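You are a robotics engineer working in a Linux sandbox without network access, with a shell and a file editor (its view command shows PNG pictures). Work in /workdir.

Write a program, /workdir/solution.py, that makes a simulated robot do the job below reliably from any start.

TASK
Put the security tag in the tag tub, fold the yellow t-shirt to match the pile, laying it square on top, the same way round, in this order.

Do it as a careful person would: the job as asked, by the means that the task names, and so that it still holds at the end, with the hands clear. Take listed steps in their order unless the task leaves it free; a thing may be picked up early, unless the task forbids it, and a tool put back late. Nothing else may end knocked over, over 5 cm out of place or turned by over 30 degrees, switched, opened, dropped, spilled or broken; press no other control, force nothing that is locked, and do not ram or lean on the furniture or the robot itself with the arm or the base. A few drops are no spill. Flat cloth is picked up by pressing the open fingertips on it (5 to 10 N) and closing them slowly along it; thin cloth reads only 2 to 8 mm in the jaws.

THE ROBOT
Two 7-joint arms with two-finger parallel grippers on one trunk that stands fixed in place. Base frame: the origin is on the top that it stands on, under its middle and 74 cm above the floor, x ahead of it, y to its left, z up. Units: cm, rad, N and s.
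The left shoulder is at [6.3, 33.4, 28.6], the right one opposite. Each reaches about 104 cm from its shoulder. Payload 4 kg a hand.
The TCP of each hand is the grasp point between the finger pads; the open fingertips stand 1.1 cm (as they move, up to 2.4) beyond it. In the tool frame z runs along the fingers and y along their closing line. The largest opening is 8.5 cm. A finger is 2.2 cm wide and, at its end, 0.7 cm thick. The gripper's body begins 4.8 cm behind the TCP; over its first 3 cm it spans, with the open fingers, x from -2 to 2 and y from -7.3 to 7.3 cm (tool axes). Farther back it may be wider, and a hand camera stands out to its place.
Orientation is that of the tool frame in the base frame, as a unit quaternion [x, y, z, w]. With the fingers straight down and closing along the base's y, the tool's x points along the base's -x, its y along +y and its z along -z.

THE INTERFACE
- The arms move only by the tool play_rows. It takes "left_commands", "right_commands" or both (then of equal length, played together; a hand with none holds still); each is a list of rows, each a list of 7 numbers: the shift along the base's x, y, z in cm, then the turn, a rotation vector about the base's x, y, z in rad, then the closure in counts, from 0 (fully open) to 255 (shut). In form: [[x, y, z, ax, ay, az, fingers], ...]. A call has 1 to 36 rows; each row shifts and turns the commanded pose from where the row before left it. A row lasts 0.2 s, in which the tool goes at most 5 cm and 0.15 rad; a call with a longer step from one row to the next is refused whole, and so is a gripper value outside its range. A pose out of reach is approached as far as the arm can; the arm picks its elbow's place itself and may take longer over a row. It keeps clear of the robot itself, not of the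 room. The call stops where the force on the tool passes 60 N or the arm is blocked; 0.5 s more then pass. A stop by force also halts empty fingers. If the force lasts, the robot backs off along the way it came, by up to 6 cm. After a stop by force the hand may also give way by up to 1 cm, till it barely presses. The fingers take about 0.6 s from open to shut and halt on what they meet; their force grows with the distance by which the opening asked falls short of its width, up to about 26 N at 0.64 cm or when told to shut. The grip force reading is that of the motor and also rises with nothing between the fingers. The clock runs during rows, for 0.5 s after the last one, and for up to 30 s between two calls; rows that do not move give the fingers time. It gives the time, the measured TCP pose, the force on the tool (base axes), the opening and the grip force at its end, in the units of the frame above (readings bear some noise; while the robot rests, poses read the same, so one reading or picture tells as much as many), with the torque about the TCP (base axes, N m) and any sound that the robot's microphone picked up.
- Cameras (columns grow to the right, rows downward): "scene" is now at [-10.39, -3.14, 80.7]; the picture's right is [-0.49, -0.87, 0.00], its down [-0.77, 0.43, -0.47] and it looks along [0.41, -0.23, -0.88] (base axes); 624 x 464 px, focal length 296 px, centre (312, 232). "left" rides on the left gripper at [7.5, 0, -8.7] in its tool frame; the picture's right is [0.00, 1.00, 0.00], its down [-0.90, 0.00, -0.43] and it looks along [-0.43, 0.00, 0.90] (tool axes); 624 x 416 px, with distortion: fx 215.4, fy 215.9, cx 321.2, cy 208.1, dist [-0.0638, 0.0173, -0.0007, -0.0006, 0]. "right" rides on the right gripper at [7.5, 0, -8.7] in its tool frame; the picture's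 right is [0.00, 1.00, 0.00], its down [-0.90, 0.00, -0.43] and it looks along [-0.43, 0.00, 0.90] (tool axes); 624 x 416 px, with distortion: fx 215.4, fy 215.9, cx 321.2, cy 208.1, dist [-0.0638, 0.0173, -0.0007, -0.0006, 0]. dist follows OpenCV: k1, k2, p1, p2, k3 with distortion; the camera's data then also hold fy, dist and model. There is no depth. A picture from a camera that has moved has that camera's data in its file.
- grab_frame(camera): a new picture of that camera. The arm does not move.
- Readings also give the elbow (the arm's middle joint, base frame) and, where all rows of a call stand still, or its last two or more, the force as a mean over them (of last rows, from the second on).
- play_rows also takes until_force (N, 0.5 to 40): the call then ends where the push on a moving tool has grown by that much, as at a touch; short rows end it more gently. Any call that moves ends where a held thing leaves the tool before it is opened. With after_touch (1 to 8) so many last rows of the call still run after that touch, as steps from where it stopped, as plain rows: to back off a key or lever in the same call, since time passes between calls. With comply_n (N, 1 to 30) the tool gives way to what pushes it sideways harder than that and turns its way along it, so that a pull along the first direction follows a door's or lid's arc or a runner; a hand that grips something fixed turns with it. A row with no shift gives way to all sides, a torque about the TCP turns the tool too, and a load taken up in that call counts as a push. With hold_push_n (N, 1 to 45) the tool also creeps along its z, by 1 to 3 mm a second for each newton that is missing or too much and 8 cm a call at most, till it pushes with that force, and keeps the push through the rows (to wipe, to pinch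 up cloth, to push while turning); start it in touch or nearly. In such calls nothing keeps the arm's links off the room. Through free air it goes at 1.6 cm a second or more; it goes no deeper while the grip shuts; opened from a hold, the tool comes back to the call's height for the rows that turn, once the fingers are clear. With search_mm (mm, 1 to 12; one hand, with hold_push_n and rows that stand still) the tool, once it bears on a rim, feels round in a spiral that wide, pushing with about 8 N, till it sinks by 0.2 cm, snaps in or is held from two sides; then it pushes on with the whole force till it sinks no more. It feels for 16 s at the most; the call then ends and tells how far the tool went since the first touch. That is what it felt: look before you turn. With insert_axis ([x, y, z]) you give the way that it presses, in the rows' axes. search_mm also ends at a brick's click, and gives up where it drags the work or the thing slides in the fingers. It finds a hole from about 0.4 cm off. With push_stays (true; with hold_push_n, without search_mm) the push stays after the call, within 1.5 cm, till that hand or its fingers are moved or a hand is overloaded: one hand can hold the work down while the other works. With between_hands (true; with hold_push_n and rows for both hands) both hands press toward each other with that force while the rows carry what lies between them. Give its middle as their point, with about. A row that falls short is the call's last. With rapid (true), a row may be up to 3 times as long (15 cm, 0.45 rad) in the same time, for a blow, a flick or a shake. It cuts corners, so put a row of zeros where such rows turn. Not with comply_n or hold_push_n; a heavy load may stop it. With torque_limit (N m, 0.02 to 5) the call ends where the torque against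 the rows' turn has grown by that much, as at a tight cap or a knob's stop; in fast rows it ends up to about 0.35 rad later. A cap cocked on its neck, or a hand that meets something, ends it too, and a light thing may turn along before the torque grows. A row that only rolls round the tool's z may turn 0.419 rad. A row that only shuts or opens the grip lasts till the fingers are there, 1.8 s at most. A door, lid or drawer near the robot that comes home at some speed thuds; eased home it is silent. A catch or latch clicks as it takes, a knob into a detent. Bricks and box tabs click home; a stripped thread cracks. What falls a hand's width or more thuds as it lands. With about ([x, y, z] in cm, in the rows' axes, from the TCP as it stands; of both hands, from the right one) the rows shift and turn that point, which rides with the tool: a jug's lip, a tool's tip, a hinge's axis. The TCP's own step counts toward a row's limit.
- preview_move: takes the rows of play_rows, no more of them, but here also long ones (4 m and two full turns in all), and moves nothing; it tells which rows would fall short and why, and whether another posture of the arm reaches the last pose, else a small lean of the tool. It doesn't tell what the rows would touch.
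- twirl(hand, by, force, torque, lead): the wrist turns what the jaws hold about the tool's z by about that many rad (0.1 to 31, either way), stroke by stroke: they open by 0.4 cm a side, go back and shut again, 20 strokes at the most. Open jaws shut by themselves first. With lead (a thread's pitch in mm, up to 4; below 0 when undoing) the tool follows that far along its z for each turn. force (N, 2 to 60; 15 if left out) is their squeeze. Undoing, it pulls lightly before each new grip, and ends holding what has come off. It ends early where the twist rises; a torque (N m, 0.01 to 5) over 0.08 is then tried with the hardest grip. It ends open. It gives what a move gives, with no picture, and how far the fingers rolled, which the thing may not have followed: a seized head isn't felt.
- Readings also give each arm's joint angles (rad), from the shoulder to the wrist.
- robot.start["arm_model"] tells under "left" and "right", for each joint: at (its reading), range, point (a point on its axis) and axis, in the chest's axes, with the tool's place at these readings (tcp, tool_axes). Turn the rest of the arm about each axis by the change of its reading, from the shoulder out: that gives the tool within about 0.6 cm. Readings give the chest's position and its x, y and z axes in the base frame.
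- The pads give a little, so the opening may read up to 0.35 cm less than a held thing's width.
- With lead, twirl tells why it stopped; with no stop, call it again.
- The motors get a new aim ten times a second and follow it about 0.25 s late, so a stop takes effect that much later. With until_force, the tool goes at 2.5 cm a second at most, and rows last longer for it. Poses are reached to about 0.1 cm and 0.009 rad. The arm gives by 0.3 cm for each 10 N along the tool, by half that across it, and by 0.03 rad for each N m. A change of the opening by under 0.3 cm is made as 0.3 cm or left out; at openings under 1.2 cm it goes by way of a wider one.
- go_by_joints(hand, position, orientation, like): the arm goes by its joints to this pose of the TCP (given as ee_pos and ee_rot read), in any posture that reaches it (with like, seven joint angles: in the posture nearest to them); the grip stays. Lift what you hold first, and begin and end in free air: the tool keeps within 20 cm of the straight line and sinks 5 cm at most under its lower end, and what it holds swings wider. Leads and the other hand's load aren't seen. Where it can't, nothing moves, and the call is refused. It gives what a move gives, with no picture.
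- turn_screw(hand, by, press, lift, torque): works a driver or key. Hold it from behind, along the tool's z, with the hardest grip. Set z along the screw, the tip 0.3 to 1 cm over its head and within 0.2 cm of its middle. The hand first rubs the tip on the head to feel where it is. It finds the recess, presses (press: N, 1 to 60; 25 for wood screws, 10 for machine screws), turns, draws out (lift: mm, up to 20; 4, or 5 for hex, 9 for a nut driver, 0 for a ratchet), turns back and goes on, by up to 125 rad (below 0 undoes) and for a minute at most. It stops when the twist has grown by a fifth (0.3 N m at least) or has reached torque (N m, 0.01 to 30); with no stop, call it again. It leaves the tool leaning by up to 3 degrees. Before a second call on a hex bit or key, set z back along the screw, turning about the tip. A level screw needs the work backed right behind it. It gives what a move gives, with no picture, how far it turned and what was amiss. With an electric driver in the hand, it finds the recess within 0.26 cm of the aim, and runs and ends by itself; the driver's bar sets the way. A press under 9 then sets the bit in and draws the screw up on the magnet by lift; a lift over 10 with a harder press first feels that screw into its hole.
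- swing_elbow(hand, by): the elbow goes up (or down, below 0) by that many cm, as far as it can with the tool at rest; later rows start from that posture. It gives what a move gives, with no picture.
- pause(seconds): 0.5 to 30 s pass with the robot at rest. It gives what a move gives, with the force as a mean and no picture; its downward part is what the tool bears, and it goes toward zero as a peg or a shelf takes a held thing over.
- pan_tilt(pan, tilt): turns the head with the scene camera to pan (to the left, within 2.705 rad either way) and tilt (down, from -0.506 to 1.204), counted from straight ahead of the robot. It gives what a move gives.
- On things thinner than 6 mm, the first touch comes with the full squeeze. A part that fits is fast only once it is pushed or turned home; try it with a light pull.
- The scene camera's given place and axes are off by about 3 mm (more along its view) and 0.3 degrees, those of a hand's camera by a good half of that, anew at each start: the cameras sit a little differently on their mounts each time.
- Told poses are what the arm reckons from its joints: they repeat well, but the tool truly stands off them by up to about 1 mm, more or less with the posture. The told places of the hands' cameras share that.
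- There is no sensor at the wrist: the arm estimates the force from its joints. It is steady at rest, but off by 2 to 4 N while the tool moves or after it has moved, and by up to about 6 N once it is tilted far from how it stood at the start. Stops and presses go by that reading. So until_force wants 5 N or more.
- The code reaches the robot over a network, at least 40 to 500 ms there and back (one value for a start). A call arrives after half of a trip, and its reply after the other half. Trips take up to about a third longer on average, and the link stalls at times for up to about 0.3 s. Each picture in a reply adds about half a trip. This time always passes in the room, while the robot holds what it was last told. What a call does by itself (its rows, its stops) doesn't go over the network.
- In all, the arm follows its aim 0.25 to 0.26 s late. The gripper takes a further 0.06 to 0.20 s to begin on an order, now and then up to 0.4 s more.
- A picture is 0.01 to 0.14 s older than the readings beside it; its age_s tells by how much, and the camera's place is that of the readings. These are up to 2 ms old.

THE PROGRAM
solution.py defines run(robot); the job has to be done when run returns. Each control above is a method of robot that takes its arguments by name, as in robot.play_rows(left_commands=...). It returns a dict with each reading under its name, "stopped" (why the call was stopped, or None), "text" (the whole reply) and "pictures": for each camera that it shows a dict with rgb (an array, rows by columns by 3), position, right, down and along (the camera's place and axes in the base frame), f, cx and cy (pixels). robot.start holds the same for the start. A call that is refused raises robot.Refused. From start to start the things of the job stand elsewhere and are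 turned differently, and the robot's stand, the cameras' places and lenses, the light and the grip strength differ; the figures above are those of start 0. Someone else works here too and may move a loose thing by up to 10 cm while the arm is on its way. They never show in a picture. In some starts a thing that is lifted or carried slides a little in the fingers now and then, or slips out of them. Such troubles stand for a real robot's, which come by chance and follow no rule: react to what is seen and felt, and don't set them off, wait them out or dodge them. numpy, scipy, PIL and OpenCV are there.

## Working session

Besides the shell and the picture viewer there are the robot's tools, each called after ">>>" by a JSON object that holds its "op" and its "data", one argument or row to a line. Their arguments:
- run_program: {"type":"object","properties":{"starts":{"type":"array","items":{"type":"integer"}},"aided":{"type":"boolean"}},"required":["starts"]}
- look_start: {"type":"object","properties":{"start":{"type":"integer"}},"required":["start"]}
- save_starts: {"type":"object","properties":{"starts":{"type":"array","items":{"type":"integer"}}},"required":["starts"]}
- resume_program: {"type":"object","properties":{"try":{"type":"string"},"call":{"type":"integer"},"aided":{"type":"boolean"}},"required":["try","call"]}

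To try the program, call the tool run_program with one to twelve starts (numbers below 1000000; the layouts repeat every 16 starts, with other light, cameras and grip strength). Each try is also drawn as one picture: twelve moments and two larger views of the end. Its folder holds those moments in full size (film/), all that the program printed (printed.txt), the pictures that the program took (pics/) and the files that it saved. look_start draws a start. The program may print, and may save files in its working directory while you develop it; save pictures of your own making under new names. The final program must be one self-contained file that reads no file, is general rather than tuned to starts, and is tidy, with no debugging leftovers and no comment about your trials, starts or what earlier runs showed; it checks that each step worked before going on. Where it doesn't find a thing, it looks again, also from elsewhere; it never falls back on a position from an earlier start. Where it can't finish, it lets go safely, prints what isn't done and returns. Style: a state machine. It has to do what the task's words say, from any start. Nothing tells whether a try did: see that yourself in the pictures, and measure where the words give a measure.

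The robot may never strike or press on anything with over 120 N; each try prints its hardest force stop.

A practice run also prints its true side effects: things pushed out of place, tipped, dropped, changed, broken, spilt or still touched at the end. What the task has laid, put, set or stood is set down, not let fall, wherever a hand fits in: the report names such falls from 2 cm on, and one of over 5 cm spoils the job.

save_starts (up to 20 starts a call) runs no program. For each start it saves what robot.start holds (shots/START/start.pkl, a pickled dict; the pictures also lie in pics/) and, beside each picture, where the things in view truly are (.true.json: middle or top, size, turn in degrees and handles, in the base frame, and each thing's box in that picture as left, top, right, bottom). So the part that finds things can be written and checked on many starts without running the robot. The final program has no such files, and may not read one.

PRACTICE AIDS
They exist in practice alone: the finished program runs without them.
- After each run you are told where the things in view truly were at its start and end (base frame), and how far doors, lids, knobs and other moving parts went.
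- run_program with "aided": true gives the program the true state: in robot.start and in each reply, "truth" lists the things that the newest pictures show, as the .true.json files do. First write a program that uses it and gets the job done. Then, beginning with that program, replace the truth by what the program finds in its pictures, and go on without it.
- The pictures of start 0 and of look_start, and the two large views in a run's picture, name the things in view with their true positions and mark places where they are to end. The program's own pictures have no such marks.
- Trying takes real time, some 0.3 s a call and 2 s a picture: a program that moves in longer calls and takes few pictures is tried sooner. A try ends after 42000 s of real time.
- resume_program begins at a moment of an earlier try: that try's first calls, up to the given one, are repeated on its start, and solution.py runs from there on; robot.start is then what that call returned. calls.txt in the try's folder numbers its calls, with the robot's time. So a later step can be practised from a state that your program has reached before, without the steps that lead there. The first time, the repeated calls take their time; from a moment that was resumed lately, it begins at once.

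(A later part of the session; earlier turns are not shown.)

```bash
cd /workdir; cat src/b_see.py
```

```text
# ---------------------------------------------------------------- seeing

CELL = 0.2
CELLS = np.stack(np.meshgrid(np.arange(-16, 72, CELL), np.arange(-86, 86, CELL), indexing='ij'), -1)


def disc(radius):
    return cv2.getStructuringElement(cv2.MORPH_ELLIPSE, (2 * round(radius / CELL) + 1,) * 2)


def grown(mask, radius):
    return cv2.dilate(mask.astype(np.uint8), disc(radius)) > 0


def opened(mask, radius):
    return cv2.morphologyEx(mask.astype(np.uint8), cv2.MORPH_OPEN, disc(radius)) > 0


def closed(mask, radius):
    return cv2.morphologyEx(mask.astype(np.uint8), cv2.MORPH_CLOSE, disc(radius)) > 0


def area(mask):
    return np.count_nonzero(mask) * CELL ** 2


def filled(mask, convex=False):
    outlines = cv2.findContours(mask.astype(np.uint8), cv2.RETR_EXTERNAL, cv2.CHAIN_APPROX_SIMPLE)[0]
    if convex and outlines:
        outlines = [cv2.convexHull(np.vstack(outlines))]
    return cv2.drawContours(np.zeros(mask.shape, np.uint8), outlines, -1, 1, cv2.FILLED) > 0


def blobs(mask, smallest, largest=np.inf):
    """The connected parts of a mask whose area lies in a range, the biggest first."""
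    _, labels, stats, _ = cv2.connectedComponentsWithStats(mask.astype(np.uint8))
    areas = stats[:, cv2.CC_STAT_AREA] * CELL ** 2
    return [labels == i for i in np.argsort(-areas) if i and smallest <= areas[i] <= largest]


def near(centre, radius):
    return norm(CELLS - np.asarray(centre)[:2]) <= radius


class View:
    """A picture cast onto a level plane, sorted into the colours of the things."""

    def __init__(self, picture, height=0.0):
        self.picture, self.height = picture, height
        self.eye = np.array(picture['position'], float)
        rays = np.dstack([CELLS, np.full(CELLS.shape[:2], height)]) - self.eye
        depth = rays @ np.array(picture['along'])
        x, y = (rays @ np.array(picture[axis]) / np.maximum(depth, 1.0) for axis in ('right', 'down'))
        k1, k2, p1, p2, k3 = picture.get('dist', (0, 0, 0, 0, 0))
        square = np.minimum(x * x + y * y, 6.0)
        gain = 1 + k1 * square + k2 * square ** 2 + k3 * square ** 3
        x, y = (x * gain + 2 * p1 * x * y + p2 * (square + 2 * x * x),
                y * gain + 2 * p2 * x * y + p1 * (square + 2 * y * y))
        columns = (picture['cx'] + picture['f'] * x - 0.5).astype(np.float32)
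        rows = (picture['cy'] + picture.get('fy', picture['f']) * y - 0.5).astype(np.float32)
        rgb = cv2.GaussianBlur(np.asarray(picture['rgb'], np.float32), (3, 3), 0.6)
        self.rgb = cv2.remap(rgb, columns, rows, cv2.INTER_LINEAR) * (depth > 1.0)[..., None]
        red, green, blue = np.moveaxis(self.rgb, -1, 0) + 1.0
        self.lit = self.rgb.max(-1) > 35
        self.bright = red
        self.blueness = np.log(blue / red)
        self.red = self.lit & (green < 0.6 * red) & (blue < 0.6 * red)
        self.yellow = self.lit & (blue < 0.52 * red) & (green >= 0.6 * red) & (green < 1.1 * red)
        bluish = self.lit & (self.blueness > -0.05) & (CELLS[..., 0] > 0) & (CELLS[..., 0] < 38)
        self.table_blue = np.median(self.blueness[bluish]) if bluish.any() else 0.15
        self.table = self.lit & (self.blueness > self.table_blue - 0.11)

    def on_table(self, blob):
        """The share of a blob's surroundings that is table."""
        return self.table[grown(blob, 2.0) & ~filled(grown(blob, 1.0))].mean()

    def print_on(self, blob, convex=False):
        """The blue print that a yellow blob shows; in a convex blob it may reach to the edge."""
        parts = blobs(opened(filled(blob, convex) & self.lit & (self.blueness > 0.1), 0.2), 1.0)
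        return parts[0] if parts else np.zeros_like(blob)

    def lowered(self, points, z):
        """Where points that are seen on this plane lie if their height is z."""
        return self.eye[:2] + (points - self.eye[:2]) * (self.eye[2] - z) / (self.eye[2] - self.height)


@dataclass
class Box:
    centre: np.ndarray
    yaw: float
    misfit: float


def silhouette(view, shape, pose):
    """Where the corners of an upright thing at (x, y, yaw) are seen."""
    half, height = shape
    corners = np.vstack([half, np.array(half) * (1, -1)])
    foot = pose[:2] + corners @ np.array([unit(pose[2]), unit(pose[2] + 90)])
    eye = view.eye
    return np.vstack([eye[:2] + (foot - eye[:2]) * (eye[2] - view.height) / (eye[2] - z) for z in (0, height)])


def fit_box(view, blob, shape, yaws=range(0, 180, 30)):
    """The place at which an upright thing of that shape gives the outline of the blob."""
    ways = unit(np.arange(0, 360, 10))
    seen = (CELLS[blob] @ ways.T).max(0)

    def misfit(pose):
        return (silhouette(view, shape, pose) @ ways.T).max(0) - seen

    middle = view.lowered(CELLS[blob].mean(0), shape[1] / 2)
    best = min((least_squares(misfit, [*middle, yaw], loss='soft_l1', f_scale=0.5, x_scale=[1, 1, 10])
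                for yaw in yaws), key=lambda fit: fit.cost)
    return Box(best.x[:2], wrap(best.x[2]), float(np.sqrt(np.mean(best.fun ** 2))))


def best_of(boxes):
    return min((box for box in boxes if box is not None), key=lambda box: box.misfit, default=None)


def find_tub(view):
    shapes = [filled(blob, convex=True) for blob in blobs(closed(view.red, 0.6), 30, 600)]
    return best_of(fit_box(view, shape, TUB_SHAPE) for shape in shapes if view.on_table(shape) > 0.3)


def white_on_table(view):
    """What is both brighter and less blue than the table round it."""
    small = cv2.resize(view.bright, None, fx=0.2, fy=0.2, interpolation=cv2.INTER_AREA)
    level = cv2.resize(cv2.medianBlur(np.clip(small, 0, 255).astype(np.uint8), 13), view.bright.shape[::-1])
    pale = (view.blueness < view.table_blue - 0.07) & (view.blueness > -0.45)
    return pale & (view.bright > 1.22 * level) & ~grown(view.red | view.yellow, 0.5)


def find_tag(view, within=None):
    """The white blob that is most like the tag: of its outline, bright, and with table all round it."""
    boxes = []
    for blob in blobs(closed(white_on_table(view), 0.4), 6, 45):
        if within is None or within[blob].any():
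            contrast = view.bright[blob].mean() / view.bright[grown(blob, 2.0) & ~grown(blob, 1.0)].mean()
            box = fit_box(view, blob, TAG_SHAPE)
            box.misfit += 2 * (1 - view.on_table(blob)) + 2 * excess(1.5 - contrast)
            boxes.append(box)
    return best_of(box for box in boxes if box.misfit < 1.6)


def tub_holds_tag(view):
    for blob in blobs(closed(view.red, 0.6), 30, 600):
        inside = ~grown(~filled(blob, convex=True), 0.8)
        level = np.median(view.bright[blob])
        if blobs(opened(inside & (view.blueness > -0.45) & (view.bright > 0.7 * level), 0.5), 3.5, 40):
            return True
    return False


def garments(view, without=False):
    """The yellow things on the table."""
    return [blob for blob in blobs(opened(closed(view.yellow, 0.4) & ~np.asarray(without), 0.4), 60)
            if view.on_table(blob) > 0.25]


def find_pile(view, without=False):
    """The pile, with its yaw toward the collar, which lies opposite the print."""
    boxes = []
    for blob in garments(view, without):
        mark = view.print_on(blob)
        if area(mark) > 6:
            box = fit_box(view, blob, PILE_SHAPE)
            away = box.centre - view.lowered(CELLS[mark].mean(0), PILE_TOP)
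            boxes.append(fit_box(view, blob, PILE_SHAPE, heading(away) + np.array([-20, 0, 20])))
    return best_of(boxes)


def garment_at(view, spot):
    around = near(spot, 14)
    blob = max(garments(view), key=lambda blob: area(blob & around), default=around & False)
    if not (blob & around).any():
        raise Trouble('the pile is not to be seen')
    return blob


def find_topped_pile(view, pile):
    """The outline of the pile with the shirt on it, near to where the pile was last."""
    return fit_box(view, garment_at(view, pile.centre), (PILE_SHAPE[0], FOLD_TOP), [pile.yaw])


def find_shirt(view, pile):
    """The biggest yellow thing on the table other than the pile."""
    cells = np.round((silhouette(view, PILE_SHAPE, (*pile.centre, pile.yaw)) - CELLS[0, 0]) / CELL)
    covered = cv2.fillConvexPoly(np.zeros(CELLS.shape[:2], np.uint8), cv2.convexHull(np.int32(cells[:, ::-1])), 1)
    return next((filled(blob) for blob in garments(view, grown(covered, 1.4))), None)


def find_ends(shirt):
    """The narrow ends that stick out of a heap, the longest first, each as (tip, heading inward)."""
    core = opened(shirt, 4.4)
    depth = cv2.distanceTransform((~core).astype(np.uint8), cv2.DIST_L2, 5) * CELL
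    ends = []
    for lobe in blobs(shirt & (depth > 0.5), 1.5):
        points, longest = CELLS[lobe], depth[lobe].max()
        outer = points[depth[lobe] > 0.6 * longest].mean(0)
        inward = heading(CELLS[shirt & near(outer, 6.0)].mean(0) - outer)
        behind = np.percentile((points - outer) @ unit(inward), 2)
        ends.append((longest * np.sqrt(area(lobe)), outer + behind * unit(inward), inward))
    return [end[1:] for end in sorted(ends, key=lambda end: -end[0])]


def farthest_end(shirt, way):
    """The end of the cloth that lies farthest along a heading, as (tip, heading inward)."""
    points = CELLS[shirt]
    reach = points @ unit(way)
    outer = points[reach > reach.max() - 1.5].mean(0)
    inward = heading(CELLS[shirt & near(outer, 5.0)].mean(0) - outer)
    return outer - 0.4 * unit(inward), inward


def corner_of(shirt, way):
    points = CELLS[shirt]
    reach = points @ unit(way)
    return points[reach > reach.max() - 0.24].mean(0)


def lies_flat(shirt, corners):
    """Whether the front corners are those of a hem that lies straight, with the body square behind it."""
    hem = corners['left'] - corners['right']
    offsets = CELLS - (corners['left'] + corners['right']) / 2
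    behind, aside = offsets @ unit(heading(hem) + 90), np.abs(offsets @ unit(heading(hem)))
    body = (aside < norm(hem) / 2) & (behind > 0) & (behind < 11)
    return (26 < norm(hem) < 34 and abs(hem[0]) < 10 and area(shirt) > 620
            and area(body & ~shirt) < 20 and area(shirt & (behind < 11) & ~body) < 70)


def front_edge(view, y):
    """How far ahead the table ends, or the end of the view."""
    band = np.abs(CELLS[0, :, 1] - y) < 25
    clear = view.lit & ~grown(view.yellow | view.red, 1.0)
    profile = np.ma.median(np.ma.masked_array(view.blueness, ~clear)[:, band], axis=1).filled(view.table_blue)
    reach = round(2.0 / CELL)
    fall = np.convolve(profile, [-1] * reach + [1] * reach, 'same') / reach
    xs = CELLS[:, 0, 0]
    fall[(xs < 30) | (xs > xs[-1] - 3)] = 0
    return xs[np.argmax(fall)] if fall.max() > 0.06 else xs[-1]


class Outline:
    """A shirt that lies with its collar toward +x or -x: `down` runs from the collar, `across` from the middle."""

    def __init__(self, mask, way):
        points = CELLS[mask]
        self.way = way
        along, across = points[:, 0] * way, points[:, 1]
        self.middle = np.median(across)
        self.collar = np.percentile(along[np.abs(across - self.middle) < 7], 99.7)
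        self.down, self.across = self.collar - along, across - self.middle

    def spot(self, across, down):
        return np.array([self.way * (self.collar - down), self.middle + across])

    def side(self, side, first, last):
        """How far the cloth mostly reaches to one side between two levels."""
        return np.median([(side * self.across)[np.abs(self.down - level) < 0.3].max(initial=0.0)
                          for level in np.linspace(first, last, 5)])

    def top(self, across):
        """The level at which the cloth begins."""
        return self.down[np.abs(self.across - across) < 0.8].min(initial=50.0)

    def bottom(self, across):
        """The level at which the cloth ends."""
        return self.down[np.abs(self.across - across) < 0.8].max(initial=0.0)

    def waist(self):
        """The level of the fold at the waist, its middle and its width."""
        level = self.bottom(0.0)
        left, right = (self.side(side, level - 3.5, level - 1.0) for side in (1, -1))
        return level, (left - right) / 2, left + right

    def neck(self, middle):
        """How far beside that middle the collar lies, going by its two ends; 0 if they are not clear."""
        ends = []
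        for side in (1, -1):
            out = side * (self.across - middle)
            height = np.where((out > 2) & (out < 9), 0.15 * out - self.down, -99)
            ends.append(out[height > height.max() - 0.3].mean())
        return (ends[0] - ends[1]) / 2 if 9.6 < sum(ends) < 12.5 else 0.0

    def doubled(self, shortest, longest):
        """Whether the shirt lies folded once, straight across and to a length in that range."""
        level, middle, width = self.waist()
        skew = self.bottom(middle + 11) - self.bottom(middle - 11)
        return shortest < level < longest and 28.5 < width < 37 and abs(skew) < 2.6


def fault_of_fold(view, pile):
    """What is amiss with the shirt on the pile, if anything. The view is cast onto the shirt's height."""
    blob = garment_at(view, pile.centre)
    mark = view.print_on(blob, convex=True)
    axes = unit(pile.yaw + np.array([0, 90])).T
    over = np.abs((CELLS[blob] - pile.centre) @ axes).max(0) - (PILE_LENGTH / 2, PILE_WIDTH / 2)
    if over.max() > 1.9:
        return f'it sticks out by {over.max():.1f} cm'
    if area(mark) < 26:
        return 'its print is not all on top'
    points = (CELLS[mark] - pile.centre) @ axes
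    off = np.abs(points.mean(0) - PRINT_PLACE).max()
    if off > 2.4:
        return f'it lies {off:.1f} cm off'
    turn = abs(wrap(2 * heading(np.linalg.eigh(np.cov(points.T))[1][:, 0]))) / 2
    return f'it is turned by {turn:.0f} degrees' if turn > 13 else None
```

```bash
cd /workdir; sed -n 1,400p src/c_job.py
```

```text
# ---------------------------------------------------------------- the job

class Job:
    """A state machine: each state does one step, checks it and names the next state."""

    TRIES = 20                  # of any one state
    REDOS = 4                   # new beginnings with the shirt, after which a flawed fold is left as it is
    # The states that carry the shirt, and for those of both hands the one that takes hold of it anew.
    CARRYING = {'trail': None, 'change_ends': None, 'spread': None, 'open_out': 'take_corners',
                'lay_flat': 'take_corners', 'lay_halved': 'take_waist', 'lay_on_pile': 'check_halved'}
    SLEEVE = {'left': 40.0, 'right': 60.0}  # its heading from the way of trailing, with which the other cuff trails
    HEM_DOWN = {-1: 0.6, 1: 2.0}    # how far below the collar the hem is put down, by the way of the pile's collar
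    SHIFT = {-1: 1.1, 1: 0.3}   # how far toward its collar the shirt is held over the pile, likewise
    SIDE_OPENING = 5.5          # of the pinches on the shirt's side
    # For the pinch at the collar's end of that side and the one at the waist:
    FOLD = (9.9, 10.1)          # how far from the shirt's middle it is
    SWING = (12.0, 14.6)        # how far it goes out beyond the pile's middle
    FINISH = (6.3, 7.1)         # how far it comes back before it opens
    # For the hand on the pile's side and the other one:
    SPLAY = (10.0, -3.0)        # its forward lean in the pinch
    SIDE_LEAN = (0.0, 42.0)     # its outward lean over the pile
    LAG = (0.0, 0.9)            # how far the cloth stays behind it for that lean
    SLANT = 11.0                # of a hand that pushes the pile

    def __init__(self, robot):
        self.robot, self.arms = robot, Arms(robot)
        self.tries, self.setbacks = Counter(), Counter()
        self.tag_done = self.shirt_done = False
        self.edge = self.wall = None            # where the table ends, and what stands there
        self.scene_shifts = []                  # hand cameras against the head camera
        self.tag = self.tub = self.head_tag = self.head_tub = self.tag_hand = self.tag_width = None
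        self.decoys = np.zeros(CELLS.shape[:2], bool)
        self.pile = self.home = None            # the pile as it lies now and as it lay at first
        self.topping = None                     # what the shirt on it adds to its outline
        self.beside_pile = False                # cloth that is not to be taken for the pile
        self.near = self.far = self.collar = None   # the hand on the pile's side, the other, the collar's way along x
        self.lane_x = self.lane_y = self.fold_y = self.land_x = 0.0
        self.first = 'left'                     # the hand that has the shirt, or is to take it
        self.mirrored = False                   # that hand has the side that belongs to the other one
        self.aim = None                         # the heading in which the end to be taken lies, if known
        self.doubled = False                    # the shirt lies folded once, and is to be opened by its sleeves
        self.openings = 0                       # how often in a row it was opened out by two corners
        self.pinched = {}                       # hand -> where it last took hold
        self.misses = 0                         # how many pinches in a row came up empty
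        self.resume = None                      # the state that follows once the shirt is put back
        self.turn = self.half = 0.0             # the turn that a held sleeve needs; half the span between pinches
        self.tail = 0.0                         # how far the trailed shirt reaches from the hand
        self.holds = {}                         # hand -> (place along the shirt's side, which end)

    def run(self):
        state = 'survey'
        while state:
            self.tries[state] += 1
            if self.tries[state] > self.TRIES:
                state = self.give_up(state)
                continue
            try:
                state = getattr(self, state)()
            except (Trouble, self.robot.Refused) as trouble:
                print(f'{state}: {trouble}')
                state = self.recover(state)
        self.report()

    # -------- helpers

    def scene(self, height=0.5):
        """The head camera's view, shifted to agree with the hand cameras."""
        picture = dict(self.arms.call('grab_frame', camera='scene')['pictures']['scene'])
        if self.scene_shifts:
            picture['position'] = np.array(picture['position']) + (*np.mean(self.scene_shifts, 0), 0)
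        return View(picture, height)

    def compare(self, from_head, from_hand):
        if from_head and from_head.misfit < 0.7 and norm(from_hand.centre - from_head.centre) < 1.8:
            self.scene_shifts.append(from_hand.centre - from_head.centre)

    def park(self, *hands):
        """Takes empty hands out of the camera's way, to the sides."""
        self.arms.travel({hand: To((40, 58 * SIDE[hand], 28), yaw=195 if hand == 'left' else 165, lean=(0, 0))
                          for hand in hands or HANDS})

    def look_at(self, hand, spot, height=0.0, distance=40.0):
        """The view of a hand's camera onto a spot, past the fingers, from the side away from the shoulder."""
        bearing = np.clip(heading(spot - SHOULDER[hand][:2]), -55, 55)
        leans = -np.array([0, 5, -5, 10, -10, 15, -20, 20, -30, 25, 30, 35, 40])[:, None] * unit(bearing)
        tips = np.array([*spot, height]) - orientation(bearing + 180, leans).apply(
            CAMERA + distance * np.array([-0.21, 0, 0.98]))
        best = np.argmin([strain(hand, tip, lean[None], roomy=True)[0] for tip, lean in zip(tips, leans)])
        self.arms.travel({hand: To(tips[best], yaw=bearing + 180, lean=leans[best])})
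        return self.arms.look(hand, height)

    def pinch(self, grips, opening=5.0, level=0.0):
        """Presses the open fingertips on the cloth and shuts them along it. grips: hand -> (xy, yaw, lean)."""
        approach, closing = {}, {}
        level -= 0.1 * min(self.misses, 2)
        for hand, (spot, yaw, wish) in grips.items():
            if spot[0] > self.wall - 8.5:
                raise Trouble('there is no room for the hand')
            self.pinched[hand] = np.array([*spot, level])
            lean = reachable_lean(hand, (*spot, level), wish, stiff=yaw + 90)
            axis = finger_axis(lean)
            rest = np.array([*spot, level + 1.1 * abs(axis[:2] @ unit(yaw)) - 0.05])
            skew = abs(axis[:2] @ unit(yaw + 90))

            def at(width, lift=0.0):
                return rest + axis * shortening(width) + (0, 0, lift + skew * (width / 2 + 0.7))

            approach[hand] = To(at(opening), z=level + 15, yaw=yaw, lean=lean, opening=opening)
            closing[hand] = [To(at(opening, 2.5), lean=lean, exact=True), To(at(opening, 1.0), exact=True),
                             To(at(opening), exact=True)]
            for i, width in enumerate(np.linspace(opening, 0, 6)[1:]):
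                wiggle = (*(0.06 * (-1) ** i * unit(yaw)), 0)
                closing[hand].append(To(at(width) + wiggle, opening=width, exact=True))
            closing[hand].append(To(by=(0, 0, 0.15), exact=True))
        if np.ptp([grip[0] for grip in grips.values()], axis=0).max() > 22:
            self.arms.travel(approach)
        else:
            for hand in grips:
                self.arms.travel({hand: approach[hand]})
        self.arms.move(closing, least=[1, 1, 2, 1, 1, 1, 1, 1, 2])
        self.misses = 0 if self.holding(*grips) else self.misses + 1
        return not self.misses

    def bite(self):
        """How far inside an end of the cloth to pinch it: farther after a miss."""
        return 1.2 + 1.5 * (self.misses % 5)

    def holding(self, *hands):
        return all(self.arms.state[hand][6] == 255 and self.arms.opening(hand) > 0.09 for hand in hands or HANDS)

    def check_hang(self, *hands):
        """Makes sure that the lifted shirt is still held. From here on it can't be put back as it lay."""
        self.pinched = {}
        if not self.holding(*hands):
            raise Trouble('the shirt slipped')

    def let_go(self, ways):
        """Opens the pinches and draws the fingers off the cloth. ways: hand -> level step to take meanwhile."""
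        paths = {}
        for hand, way in ways.items():
            lean = self.arms.lean(hand)
            back = -finger_axis(lean)
            paths[hand] = [To(by=(*(0.3 * way), 0.3), opening=2.8, exact=True),
                           To(by=1.8 * back + (*way, 0), exact=True),
                           To(by=3.5 * back + (*way, 3.5), exact=True)]
        self.arms.move(paths, least=[3, 2, 2])

    def abreast(self, y, half, *points):
        """Paths for both hands, side by side about the line y. points: (x, z, lean forward)."""
        return {hand: [To((x, y + SIDE[hand] * half, z), yaw=180 - 90 * SIDE[hand], lean=(lean, 0))
                       for x, z, lean in points] for hand in HANDS}

    def in_lane(self, hand, out, z):
        """A place over the lane, that far toward the hand's own side."""
        return self.lane_x, SIDE[hand] * max(SIDE[hand] * self.lane_y + out, -20.0), z

    def shirt(self, view):
        mask = find_shirt(view, self.pile)
        if mask is None:
            raise Trouble('the shirt is not to be seen')
        return mask

    # -------- finding the things

    def lookouts(self, first='left'):
        """Views of the table from the hands, one after the other."""
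        for x, y in ((20, 55), (18, 15), (36, 30), (4, 55)):
            for hand in (first, OTHER[first]):
                yield self.look_at(hand, np.array([x, y * SIDE[hand]]), distance=46)
                self.park(hand)

    def survey(self):
        """Finds the tag and the tub."""
        self.park()
        self.arms.call('pan_tilt', pan=0.0, tilt=1.15)
        scene = self.scene(0.0)
        self.edge = front_edge(scene, 0.0)
        self.wall = self.edge if self.edge > 52 else 90.0
        self.tag = self.head_tag = find_tag(scene, ~self.decoys)
        self.tub = self.head_tub = find_tub(scene)
        if not self.tag and self.tub and tub_holds_tag(scene):
            return 'check_tag'
        views = self.lookouts()
        while not (self.tag and self.tub and self.tub.misfit < 2):
            view = next(views, None)
            if view is None:
                break
            self.tag = self.tag or find_tag(view, ~self.decoys)
            self.tub = best_of([self.tub, find_tub(view)])
        if not self.tub:
            return 'survey'
        self.park()
        return 'take_tag' if self.tag else 'check_tag'

    # -------- the tag

    def plan_tag(self, hand, about=None):
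        """Cost, yaw, lean and opening of the best grip on the tag: by its sides, or else by its ends."""
        plans = []
        for turn, extra, opening in ((0, 0, 5.0), (180, 0, 5.0), (90, 35, 8.2), (270, 35, 8.2)):
            if about is None or abs(wrap(self.tag.yaw + turn - about)) <= 45:
                cost, yaw, lean = plan_grip(hand, (*self.tag.centre, 0.5), [self.tag.yaw + turn],
                                            [(self.tub.centre, 7.0, TUB_SHAPE[1])])
                plans.append((cost + extra, yaw, lean, opening))
        return min(plans, key=lambda plan: plan[0])

    def plan_tub(self, hand):
        return plan_grip(hand, (*self.tub.centre, 1.5), self.tub.yaw + np.arange(0, 360, 45))

    def take_tag(self):
        """Grips the tag low on its sides."""
        hand = self.tag_hand = min(HANDS, key=lambda h: self.plan_tag(h)[0] + self.plan_tub(h)[0] + self.setbacks[h])
        self.setbacks[hand] += 25
        for _ in range(4):
            _, yaw, lean, opening = self.plan_tag(hand)
            self.arms.travel({hand: To(self.tag.centre - 6 * finger_axis(lean)[:2], z=15, yaw=yaw, lean=lean,
                                       opening=opening)})
            seen = find_tag(self.arms.look(hand), near(self.tag.centre, 14))
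            if seen is None:
                self.decoys = near(self.tag.centre, 4)
                return 'survey'
            moved, self.tag = norm(seen.centre - self.tag.centre), seen
            if moved < 2.5:
                break
        self.compare(self.head_tag, self.tag)
        _, yaw, lean, opening = self.plan_tag(hand, self.arms.yaw(hand))
        axis = finger_axis(lean)

        def at(width):
            lowest = 1.1 * abs(axis[:2] @ unit(yaw)) + (width / 2 + 0.7) * abs(axis[:2] @ unit(yaw + 90))
            return np.array([*(self.tag.centre + 0.6 * axis[:2]), 0.25 + lowest]) + axis * shortening(width)

        self.arms.go(hand, To(at(opening) - 3 * axis + (0, 0, 3), yaw=yaw, lean=lean, opening=opening, exact=True),
                     To(at(opening), exact=True), To(at(opening - 1.8), opening=opening - 1.8, exact=True),
                     To(exact=True), To(opening=0, exact=True), To(exact=True), least=[1, 3, 3, 1, 2, 2])
        self.tag_width = self.arms.opening(hand)
        if not 1.2 < self.tag_width < 6.2:
            self.arms.go(hand, To(opening=opening, exact=True), To(z=15), least=[3, 1])
            return 'survey'
        self.arms.go(hand, To(by=-3 * axis + (0, 0, 3), exact=True), To(z=15))
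        return 'place_tag'

    def place_tag(self):
        """Lowers the tag till it touches the tub's bottom, and lets go."""
        hand = self.tag_hand
        for _ in range(4):
            _, yaw, lean = self.plan_tub(hand)
            self.arms.travel({hand: To(self.tub.centre, z=17, yaw=yaw, lean=lean)})
            if self.arms.opening(hand) < 1.0:
                return 'survey'
            seen = find_tub(self.arms.look(hand))
            if seen is None or seen.misfit > 1.5:
                seen = best_of([seen, find_tub(self.look_at(hand, self.tub.centre)), find_tub(self.scene(0.0))])
            if seen is None:
                raise Trouble('the tub is not to be seen')
            moved, self.tub = norm(seen.centre - self.tub.centre), seen
            if moved < 2.5 and norm(self.arms.tip(hand)[:2] - seen.centre) < 3:
                break
        else:
            return 'place_tag'
        self.compare(self.head_tub, self.tub)
        axis = finger_axis(lean)
        tip = np.array([*(self.tub.centre + 2.2 * axis[:2]), 0.8])
        out = axis / axis[2] * (0.5, 0.5, 1)
        self.arms.go(hand, To(tip + 7 * out, lean=lean, exact=True), To(tip, z=4.0, exact=True))
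        self.arms.go(hand, To(tip, exact=True), step=0.5, until_force=7)
        self.arms.go(hand, To(by=(0, 0, 0.3), opening=self.tag_width + 1.4, exact=True),
                     To(by=8 * out, exact=True), To(z=19), least=[4, 3, 1])
        return 'check_tag'

    def check_tag(self):
        """Looks into the tub."""
        hand = self.tag_hand or min(HANDS, key=lambda h: self.plan_tub(h)[0])
        above = norm(self.arms.tip(hand)[:2] - self.tub.centre) < 6
        self.tag_done = ((above and tub_holds_tag(self.arms.look(hand)))
                         or tub_holds_tag(self.look_at(hand, self.tub.centre, distance=32)))
        self.park(hand)
        return 'plan_lane' if self.tag_done else 'survey'

    # -------- the pile

    def look_at_pile(self):
        """Measures the pile from above."""
        for distance in (42, 46, 50):
            view = self.look_at(self.near, self.pile.centre, distance=distance + 10 * bool(self.topping))
            seen = self.find_topped(view) if self.topping else find_pile(view, self.beside_pile)
            if seen and seen.misfit < 1.5:
                moved, self.pile = norm(seen.centre - self.pile.centre), seen
                if seen.misfit < 0.9 and moved < 6:
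                    self.home = self.home or Box(seen.centre.copy(), seen.yaw, seen.misfit)
                    return
        raise Trouble('the pile is not clearly to be seen')

    def find_topped(self, view):
        """The pile with the shirt on it, allowing for what the shirt adds to its outline."""
        seen = find_topped_pile(view, self.pile)
        return Box(seen.centre - self.topping.centre, seen.yaw - self.topping.yaw,
                   0.5 * abs(seen.misfit - self.topping.misfit))

    def plan_lane(self):
        """Chooses the strip of table between tub and pile in which the shirt is laid out."""
        self.pile = find_pile(self.scene(0.0))
        views = self.lookouts('left' if self.tub.centre[1] < 0 else 'right')
        while not (self.pile and self.pile.misfit < 0.9):
            view = next(views, None)
            if view is None:
                return 'plan_lane'
            self.pile = find_pile(view)
        side = np.sign(self.pile.centre[1] - self.tub.centre[1])
        self.near, self.far = HANDS if side > 0 else HANDS[::-1]
        self.collar = np.sign(unit(self.pile.yaw)[0])
        self.first = 'right' if self.collar > 0 else 'left'
        self.land_x = min(self.wall - 32.5, 28.0) if self.collar > 0 else min(self.edge - 1.0, 43.0)
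        tub_x, tub_y = self.tub.centre * (1, side)
        self.lane_x, self.lane_y = min(self.edge - 12.0, 30.0), side * max(tub_y + 29.0, -2.0)
        self.fold_y = side * max(tub_y + np.interp(self.land_x - tub_x, (20, 26), (29, 26)), -2.0)
        if side * (self.pile.centre[1] - self.lane_y) < 31:
            self.look_at_pile()
            self.push_pile(self.pile_axes()[1], side * (self.pile.centre[1] - self.lane_y) - 34)
        self.park()
        return 'take_sleeve'

    def pile_axes(self):
        """The ways along the pile as it lay at first, forward and toward the shirt. Pushes along them don't turn it."""
        askew = wrap(2 * self.home.yaw) / 2
        return unit(askew), unit(askew - 90 * SIDE[self.near])

    def push_pile(self, way, distance):
        """Slides the pile with the flat sides of the open fingers, if the hand has room, and looks at it again."""
        hand, way, distance = self.near, way * np.sign(distance), abs(distance)
        if distance < 2.0:
            return
        half = (PILE_LENGTH if abs(way @ unit(self.pile.yaw)) > 0.7 else PILE_WIDTH) / 2
        touch = self.pile.centre - (half + 1.1) * way
        yaw = easier_yaw(hand, (*(touch + way * distance / 2), 1), heading(way), self.SLANT * way)
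        if touch[0] + 16.5 > self.wall and unit(yaw)[0] < -0.5:
            yaw += 180

        def at(travel, lift=0.0):
            spot = touch + travel * way
            room = np.degrees(np.arcsin(np.clip((self.wall - 6.5 - spot[0]) / WRIST, 0, 1))) if way[0] < -0.5 else 90
            lean = reachable_lean(hand, (*spot, 1), min(self.SLANT, room) * way, stiff=heading(way))
            axis = finger_axis(lean)
            lowest = 3.7 * abs(axis[:2] @ unit(yaw + 90)) + 1.1 * abs(axis[:2] @ way)
            return To(np.array([*spot, lowest + lift + 0.35]) + shortening(6.0) * axis, yaw=yaw, lean=lean,
                      opening=6.0, exact=True)

        push = [at(travel) for travel in np.linspace(-1.5, distance, int(distance // 3) + 2)]
        if max(norm(point.lean) for point in (at(-3.0), *push)) > 32:
            return
        self.arms.travel({hand: at(-3.0, 15)})
        self.arms.go(hand, at(-3.0, 6), at(-2.8))
        self.arms.go(hand, *push, step=1.5)
        self.pile.centre = self.pile.centre + distance * way
        with suppress(Trouble):
            self.arms.go(hand, at(distance - 2.5))
        self.arms.go(hand, at(distance - 3.0, 8), To(z=16))
        self.look_at_pile()

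    def fetch_pile(self):
        """Slides the pile next to the shirt, where both hands reach it."""
        shirt = self.shirt(self.scene())
        self.beside_pile = grown(shirt, 1.3)
        self.look_at_pile()
        forward, inward = self.pile_axes()
        goal = np.array([min(self.edge - 11.0, self.wall - 30.5, 31.0), self.fold_y + 32.0 * SIDE[self.near]])
        if abs(self.pile.centre[1]) > 46:
            self.push_pile(forward, excess((goal - self.pile.centre) @ forward))
        offsets = CELLS[shirt] - self.pile.centre
        gap = (offsets @ inward)[np.abs(offsets @ forward) < PILE_LENGTH / 2 + 1].min(initial=99) - PILE_WIDTH / 2
        self.push_pile(inward, excess(min(gap - 1.5, (goal[1] - self.pile.centre[1]) / inward[1])))
        self.park(self.near)
        return 'take_side'

    def return_pile(self):
        """Slides the pile back to where it lay."""
        if self.home:
            shirt = None if self.topping else find_shirt(self.scene(), self.pile)
            self.beside_pile = shirt is not None and grown(shirt, 1.3)
            self.look_at_pile()
            for way in self.pile_axes()[::-1]:
                self.push_pile(way, (self.home.centre - self.pile.centre) @ way)
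            if norm(self.home.centre - self.pile.centre) > 3.0:
                return 'return_pile'
        return 'finish'

    # -------- spreading the shirt

    def search_shirt(self):
        """The shirt as the head camera shows it, or else a hand's."""
        for look, view in enumerate(chain([self.scene()], self.lookouts())):
            mask = find_shirt(view, self.pile)
            if mask is not None:
                if look:
                    self.park()
                return mask
        return None

    def take_sleeve(self):
        """Pinches the cuff that sticks out of the heap or, on a new beginning, the end that is aimed at."""
```

```bash
cd /workdir; sed -n 400,800p src/c_job.py
```

```text
        """Pinches the cuff that sticks out of the heap or, on a new beginning, the end that is aimed at."""
        hand, mask = self.first, self.search_shirt()
        if mask is None:
            print('the shirt is not to be seen beside the pile')
            return 'take_off' if self.tries['lay_on_pile'] else 'return_pile'
        within = mask & (CELLS[..., 0] < min(self.edge - 2, self.wall - 11))
        if not within.any():
            raise Trouble('the shirt is out of reach')
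        ends = find_ends(within) if self.aim is None else []
        tip, inward = ends[0] if ends else farthest_end(within, self.aim or 0.0)
        spot = tip + self.bite() * unit(inward)
        self.turn = wrap(self.trailing() + self.SLEEVE[hand] - inward)
        wanted = 160 + wrap(2 * (inward + 15 + self.turn - 160)) / 2 - self.turn
        posts = [(self.tub.centre, 7.0, TUB_SHAPE[1]), (self.pile.centre, 10.0, PILE_TOP)]
        plans = [plan_grip(hand, (*spot, 0.5), [wanted + slack], posts) for slack in range(-90, 91, 15)]
        _, yaw, lean = min(plans, key=lambda plan: plan[0] + abs(plan[1] - wanted) * 0.6
                           + excess(abs(plan[1] - wanted) - 45))
        if self.pinch({hand: (spot, yaw, lean)}):
            return 'trail'
        self.let_go({hand: -unit(inward)})
        self.park(hand)
        return 'take_sleeve'

    def trailing(self):
        """The heading from the hand that holds the shirt toward the other one."""
        return -90.0 * SIDE[self.first]

    def trail(self):
        """Lets the shirt hang from one hand and draws it along the lane, toward that hand's side."""
        hand, start = self.first, self.arms.tip(self.first)
        hang, *path = (self.in_lane(hand, out, z)
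                       for out, z in ((-13, 49.5), (-13, 44), (-5, 39.5), (5, 33.5), (17, 22.5)))
        self.arms.go(hand, To(start + (excess(18 - start[0]) / 2 + 2, 0, excess(22 - start[2]))),
                     To(hang, yaw=self.arms.yaw(hand) + self.turn, lean=(0, 0)), To(), least=[5, 7, 5])
        self.check_hang(hand)
        self.arms.go(hand, *map(To, path), step=3.5)
        return 'take_other_sleeve'

    def take_other_sleeve(self):
        """Pinches the far end of the trailed shirt, unless it hangs in a bundle or the wrong way round."""
        other, held = OTHER[self.first], self.arms.tip(self.first)[:2]
        mask = find_shirt(self.scene(), self.pile)
        tip, inward = (held, 0.0) if mask is None else farthest_end(mask, self.trailing())
        self.tail = norm(tip - held)
        if self.mirrored or self.tail < 22.5:
            return 'change_ends'
        spot = tip + self.bite() * unit(inward)
        if self.pinch({other: (spot, easier_yaw(other, (*spot, 0), inward), (0, 0))}):
            self.turn = wrap(self.trailing() + 180 - inward)
            return 'spread'
        self.let_go({other: -unit(inward)})
        self.park(other)
        return 'take_other_sleeve'

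    def spread(self):
        """Stretches the shirt between its cuffs and lays it down, hem first."""
        first, second = self.first, OTHER[self.first]
        hang, landing = self.laying(33.5, 20.0, {first: 0.0, second: 6.5})
        paths = {}
        for hand, z, out, turn in ((first, 31, 17, -5.0 - self.SLEEVE[first]), (second, 20, 14, self.turn)):
            middle = middle_yaw(hand, hang[hand], np.zeros(2))
            yaw = middle + np.clip(wrap(self.arms.yaw(hand) + turn - middle), -100, 100)
            paths[hand] = [To(self.in_lane(hand, out, z), lean=(0, 0)), To(hang[hand], yaw=yaw), To()]
        self.arms.move(paths, step=4, least=[1, 1, 3])
        self.openings = 0
        return self.lay_out(landing)

    def laying(self, height, half, lifts):
        """Where the hands hang up a shirt of that height, and their paths that lay it down toward the robot."""
        ahead = min(self.edge - 2.0, 41.0)
        points = ((-1.5, height, 1, 1), (-0.5, height - 6, 1, 1), (4.5, height - 10.5, 1, 1), (13, height - 15, 1, 1),
                  (19, height - 20.5, 0.85, 0.8), (21, height / 2 - 10, 0.35, 0.4), (21.5, 1.5, 0, 0))
        places = {hand: [(ahead - back, self.lane_y + SIDE[hand] * (half - (1 - wide) * excess(half - 14)),
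                          z + share * lifts[hand]) for back, z, wide, share in points] for hand in HANDS}
        return ({hand: places[hand][0] for hand in HANDS},
                {hand: [To(place, lean=(0, 0)) for place in places[hand][1:]] for hand in HANDS})

    def lay_out(self, landing):
        self.check_hang()
        self.arms.move(landing, step=3.5)
        self.let_go({hand: 0.5 * SIDE[hand] * ACROSS for hand in HANDS})
        self.park()
        self.doubled = False
        return 'take_corners'

    def take_corners(self):
        """Pinches the front corners, which are the hem's if the shirt lies flat; of a doubled shirt, the cuffs."""
        mask = self.shirt(self.scene())
        ways = {hand: SIDE[hand] * (90.0 if self.doubled else 38.7) for hand in HANDS}
        corners = {hand: corner_of(mask, way) for hand, way in ways.items()}
        span = corners['left'] - corners['right']
        flat = not self.doubled and lies_flat(mask, corners)
        if not flat and (self.openings >= 2 or area(mask) < 500 or span[1] < 18):
            return self.start_over()
        along = span / norm(span)
        outward = np.array([along[1], -along[0]]) * (not self.doubled)
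        self.half = norm(span) / 2 - self.bite() - 0.1
        grips = {hand: (corners[hand] - (self.bite() + 0.2) * SIDE[hand] * along - (self.bite() - 0.4) * outward,
                        heading(SIDE[hand] * along) if norm(span) > 26 else 180.0, (0, 0)) for hand in HANDS}
        if self.pinch(grips):
            return 'lay_flat' if flat else 'open_out'
        self.let_go({hand: outward for hand in HANDS})
        self.part_hands()
        return 'take_corners'

    def lay_flat(self):
        """Hangs the shirt by its hem, lays it down collar first and face down, and puts the hem back on the collar."""
        way = -self.collar
        leans = (0, -12, -22, -22) if way > 0 else (-16, 12, 22, 0)

        def both(*points):
            return self.abreast(self.fold_y, self.half,
                                *((self.land_x - way * down, z, lean) for down, z, lean in points))

        behind = way * (self.land_x - self.arms.tip('left')[0] + 12)
        self.arms.move(both((behind - way, 12, 0), (behind + way, 32, leans[0] / 2), (behind / 2, 44, leans[0]),
                            (-3, 44, leans[0]), (-3, 44, leans[0])), step=4, least=[1, 1, 1, 1, 3])
        self.check_hang()
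        self.arms.move(both((0, 42, leans[0]), (2, 40.5, leans[0]), (22, 20.5, leans[1]), (24, 17, leans[2])), step=1.8)
        view = self.scene()
        mask = self.shirt(view)
        if area(view.print_on(mask) & (np.abs(CELLS[..., 1] - self.fold_y) < 9)) > 12:
            self.mirrored = True
            raise Trouble('the shirt lies face up')
        outline = Outline(mask, way)
        short = way * self.land_x - outline.collar
        # Ridges in what lies take up length, and draw the bend of the cloth out from under the hands.
        drawn = 24 - short - np.mean([outline.bottom(across) for across in (-10, 0, 10)])
        end = max(min(short, -1.6 * drawn), -4.0) + self.HEM_DOWN[self.collar]
        self.arms.move(both(*((24 + share * (end - 24), z, leans[2] + share * (leans[3] - leans[2]))
                              for share, z in ((0.4, 13.5), (0.8, 7), (1, 2)))), step=2.4)
        self.let_go({hand: np.zeros(2) for hand in HANDS})
        self.park()
        return 'take_waist'

    # -------- folding

    def take_waist(self):
        """Pinches both ends of the fold at the waist."""
        outline = Outline(self.shirt(self.scene()), -self.collar)
        if not outline.doubled(16.0, 26.0) and self.may_redo():
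            return self.unfold('the hem does not lie on the collar')
        grips = {}
        for hand in HANDS:
            down = outline.bottom(12.5 * SIDE[hand]) - 0.6
            out = outline.side(SIDE[hand], down - 2.5, down)
            grips[hand] = (outline.spot(SIDE[hand] * (out - 1.4), down), 180 - 90 * SIDE[hand], (0, 0))
        self.half = norm(grips['left'][0] - grips['right'][0]) / 2 + 0.1
        if self.pinch(grips, opening=4.5):
            return 'lay_halved'
        self.let_go({hand: SIDE[hand] * ACROSS for hand in HANDS})
        self.park()
        return 'take_waist'

    def lay_halved(self):
        """Hangs the shirt by its waist and lays it down doubled, chest up, with its collar as the pile's."""
        waist = min(self.wall - 32.6, 26.0) if self.collar > 0 else min(self.edge - 0.7, 42.0)
        rest, final = (0, 8) if self.collar > 0 else (-24, -18)

        def both(*points):
            return self.abreast(self.fold_y, self.half, *points)

        start, x = self.arms.tip('left')[0] - 2 * self.collar, waist + 24.0 * self.collar
        self.arms.move(both((start, 8, rest / 2), ((start + x) / 2 - self.collar, 21, rest), (x, 27.5, rest),
                            (x, 27.5, rest)), step=4, least=[1, 1, 2, 3])
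        self.check_hang()
        self.arms.move(both(*((waist + up * self.collar, z, rest + share * (final - rest)) for up, z, share in
                              ((23, 22, 0), (20, 19, 0), (9, 9, 0.6), (4, 4, 1), (1.5, 1.8, 1)))), step=2.2, most=9)
        self.let_go({hand: np.zeros(2) for hand in HANDS})
        self.park()
        return 'check_halved'

    def check_halved(self):
        """Makes sure that the shirt lies straight, as long as the pile and with its print in the middle."""
        view = self.scene()
        mask = self.shirt(view)
        outline, mark = Outline(mask, self.collar), view.print_on(mask)
        print_place = outline.spot(outline.waist()[1], 15.3)
        neat = outline.doubled(20.6, 24.8) and area(mark) > 22 and norm(CELLS[mark].mean(0) - print_place) < 2.4
        if not neat and self.may_redo():
            return self.unfold('the shirt is not neatly halved')
        return 'fetch_pile'

    def take_side(self):
        """Pinches the halved shirt at both ends of the line along which its side is to be folded."""
        outline = Outline(self.shirt(self.scene()), self.collar)
        length, middle, _ = outline.waist()
        away = -SIDE[self.near]
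        shoulder = outline.top(middle + away * 13.5)
        downs = np.clip(shoulder, 2.6, 4.3) + 1.6, outline.bottom(middle + away * self.FOLD[1]) - 1.9
        middles = middle + 0.75 * outline.neck(middle), middle
        print(f'halved: length {length:.1f} middle {middle:.1f} tail {shoulder:.1f} neck {middles[0] - middle:.1f}')
        grips = {}
        for hand, end, splay in zip((self.near, self.far), (0, 1)[::-int(self.collar)], self.SPLAY):
            self.holds[hand] = length / 2 - downs[end], end
            grips[hand] = outline.spot(middles[end] + away * self.FOLD[end], downs[end]), 180.0, (splay, 0)
        if self.pinch(grips, opening=self.SIDE_OPENING):
            return 'lay_on_pile'
        self.let_go({hand: np.zeros(2) for hand in HANDS})
        self.part_hands()
        return 'take_side'

    def part_hands(self):
        """Parks hands that stand close together, one after the other."""
        self.arms.move({self.near: [To(by=(-2, 0, 7), exact=True)], self.far: [To(by=(1, 0, 7), exact=True)]})
        self.park(self.far)
        self.park(self.near)

    def side_paths(self, hand):
        """A side pinch's ways up over the pile, outward across it, and back and down."""
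        (along, end), role = self.holds[hand], int(hand == self.far)
        askew = wrap(2 * self.pile.yaw) / 2
        collar, outward = unit(self.pile.yaw), unit(askew + 90 * SIDE[self.near])
        middle = self.pile.centre + self.SHIFT[self.collar] * collar
        swing, finish = self.SWING[end], self.FINISH[end] + self.LAG[role]

        def over(*points):
            return [np.array([*(middle + 1.01 * along * collar + out * outward), PILE_TOP + z]) for out, z in points]

        above, *landing = over((-7.5, 32.5), (-6.5, 30.3), (-2.5, 24.7), (swing - 2, 17.5), (swing, 15.0))
        rolling = over(*((swing - share * (swing + finish), z)
                         for share, z in ((0.3, 11.8), (0.6, 8.0), (0.85, 4.4), (1, 2.2))))
        start, level = self.arms.tip(hand)[:2], self.arms.lean(hand)
        lean = reachable_lean(hand, landing + rolling, self.SIDE_LEAN[role] * outward)
        way = middle - 7.5 * outward + (self.collar * along, 0) - start
        rise = [To(start + share * way, z=z, lean=level + (lean - level) * tilt ** (1 if role else 3))
                for share, z, tilt in ((0.06, 8, 0.1), (0.2, 20, 0.45), (0.55, 35, 0.85))]
        rise += [To(above, yaw=180 + askew, lean=lean), To()]
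        return rise, [To(tip) for tip in landing], [To(tip) for tip in rolling]

    def lay_on_pile(self):
        """Hangs the shirt by its side, lays the other side on the pile and rolls the chest over it."""
        rise, landing, rolling = (dict(zip(HANDS, paths)) for paths in zip(*map(self.side_paths, HANDS)))
        self.arms.move(rise, step=3.6, least=[1, 1, 1, 5, 4], most=12)
        self.check_hang()
        self.arms.move(landing, step=2.4)
        self.arms.move(rolling, step=2.3)
        self.let_go({hand: 0.3 * np.sign(along) * unit(self.pile.yaw) for hand, (along, _) in self.holds.items()})
        self.part_hands()
        return 'inspect'

    def inspect(self):
        """Measures the folded shirt from above."""
        view = self.look_at(self.near, self.pile.centre, distance=52)
        seen = find_topped_pile(view, self.pile)
        self.topping = Box(seen.centre - self.pile.centre, wrap(seen.yaw - self.pile.yaw), seen.misfit)
        fault = fault_of_fold(View(view.picture, PILE_TOP + 2.0), self.pile)
        self.shirt_done = fault is None
        if fault:
            print(f'the fold is not neat: {fault}')
        return 'take_off' if fault and self.may_redo() else 'return_pile'

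    # -------- beginning again

    def may_redo(self):
        return self.tries['lay_flat'] <= self.REDOS

    def unfold(self, reason):
        """Has a doubled shirt taken by its cuffs, so that it falls open."""
        print(reason)
        self.doubled, self.openings = True, 0
        return 'take_corners'

    def start_over(self):
        """Has the shirt taken by its foremost end."""
        self.aim, self.mirrored, self.doubled = 0.0, False, False
        return 'take_sleeve'

    def open_out(self):
        """Lifts the shirt by two corners, pulls them apart till it is taut and lays it down again."""
        self.openings += 1
        height, level = 35.0 if self.doubled else 41.0, dict.fromkeys(HANDS, 0.0)
        narrow, wide = (self.laying(height, half, level)[0] for half in (self.half, 23.0))
        self.arms.move({hand: [To(by=(0, 0, 12)), To(narrow[hand], yaw=180 - 90 * SIDE[hand] * (self.half > 11.7),
                                                     lean=(0, 0))] for hand in HANDS}, step=4)
        self.arms.move({hand: [To(wide[hand])] for hand in HANDS}, step=1.0, until_force=6)
        half = (self.arms.tip('left') - self.arms.tip('right'))[1] / 2 - 0.7
        return self.lay_out(self.laying(height, half, level)[1])

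    def change_ends(self):
        """Lays the trailed shirt down, to go on from its far end."""
        hand = self.first
        self.arms.go(hand, To(self.in_lane(hand, min(self.tail - 3, 17), 21)), To(self.in_lane(hand, 18, 7)), step=3.5)
        self.let_go({hand: SIDE[hand] * ACROSS})
        self.park(hand)
        self.aim = self.trailing()
        self.first, self.mirrored = hand if self.mirrored else OTHER[hand], False
        return 'take_sleeve'

    def take_off(self):
        """Pinches the shirt on the pile, on the side by which it was laid."""
        hand, (forward, inward) = self.near, self.pile_axes()
        if self.pinch({hand: (self.pile.centre + 5.0 * inward, 180 + heading(forward), (0, 0))}, level=PILE_TOP + 0.2):
            self.first, self.mirrored, self.topping, self.turn = hand, True, None, 0.0
            return 'trail'
        self.let_go({hand: np.zeros(2)})
        return 'inspect'

    def put_back(self):
        """Sets the shirt down where it was pinched a moment ago."""
        self.arms.move({hand: [To(self.pinched[hand] + (0, 0, 1.5))] for hand in HANDS}, step=2.0)
        self.let_go({hand: np.zeros(2) for hand in HANDS})
        self.part_hands()
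        return self.resume

    def regather(self):
        """Goes on from the hand that still holds the shirt, or from where it lies."""
        keeper = self.keep_one()
        if keeper:
            self.first, self.turn = keeper, 0.0
            return 'trail'
        return self.start_over()

    def keep_one(self):
        """Empties and parks the hands, but for one that holds something. Tells which that is."""
        keeper = next((hand for hand in (self.first, OTHER[self.first]) if self.holding(hand)), None)
        self.arms.move({hand: [To(opening=4.0, exact=True), To(z=max(self.arms.tip(hand)[2], 15), exact=True)]
                        for hand in HANDS if hand != keeper}, least=[4, 2])
        for hand in sorted(HANDS, key=lambda hand: -self.arms.tip(hand)[0]):
            if hand == keeper:
                self.arms.go(hand, To(z=max(self.arms.tip(hand)[2], 25)),
                             To(self.in_lane(hand, 12, 38), lean=(0, 0)), most=12)
            else:
                self.park(hand)
        return keeper

    def put_down(self):
        """Sets down what a hand still holds, and parks the hands."""
        hand = self.keep_one()
        if hand:
            self.arms.travel({hand: To((self.lane_x, self.lane_y) if self.tag_done else self.tag.centre, z=15)})
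            self.arms.go(hand, To(z=0.8), step=1.0, until_force=7)
            self.arms.go(hand, To(opening=7.0, exact=True), To(z=15), least=[4, 1])
            self.park(hand)

    def recover(self, state):
        """Names the state with which to go on after a trouble."""
        full = any(map(self.holding, HANDS))
        if state == 'place_tag' and full:
            return state
        self.resume = self.CARRYING.get(state)
        if self.resume and self.pinched and all(norm(self.arms.tip(h) - self.pinched[h]) < 13 for h in HANDS):
            return 'put_back'
        if state == 'lay_on_pile':
            self.first, self.mirrored = self.far, not self.holding(self.far)
        if self.tag_done and (full or state in self.CARRYING):
            return 'regather'
        with suppress(Trouble, self.robot.Refused):
            self.put_down()
        return state if self.tag_done else 'survey'

    # -------- ending

    def give_up(self, state):
        print(f'{state}: no success in {self.TRIES} tries')
        with suppress(Trouble, self.robot.Refused):
            self.put_down()
        return {'finish': None, 'return_pile': 'finish'}.get(state, 'return_pile')

    def finish(self):
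        self.park()

    def report(self):
        if not self.tag_done:
            print('Not done: the tag is not in the tub.')
        if not self.shirt_done:
            print('Not done: the shirt does not lie neatly folded on the pile.')


def run(robot):
    Job(robot).run()
```

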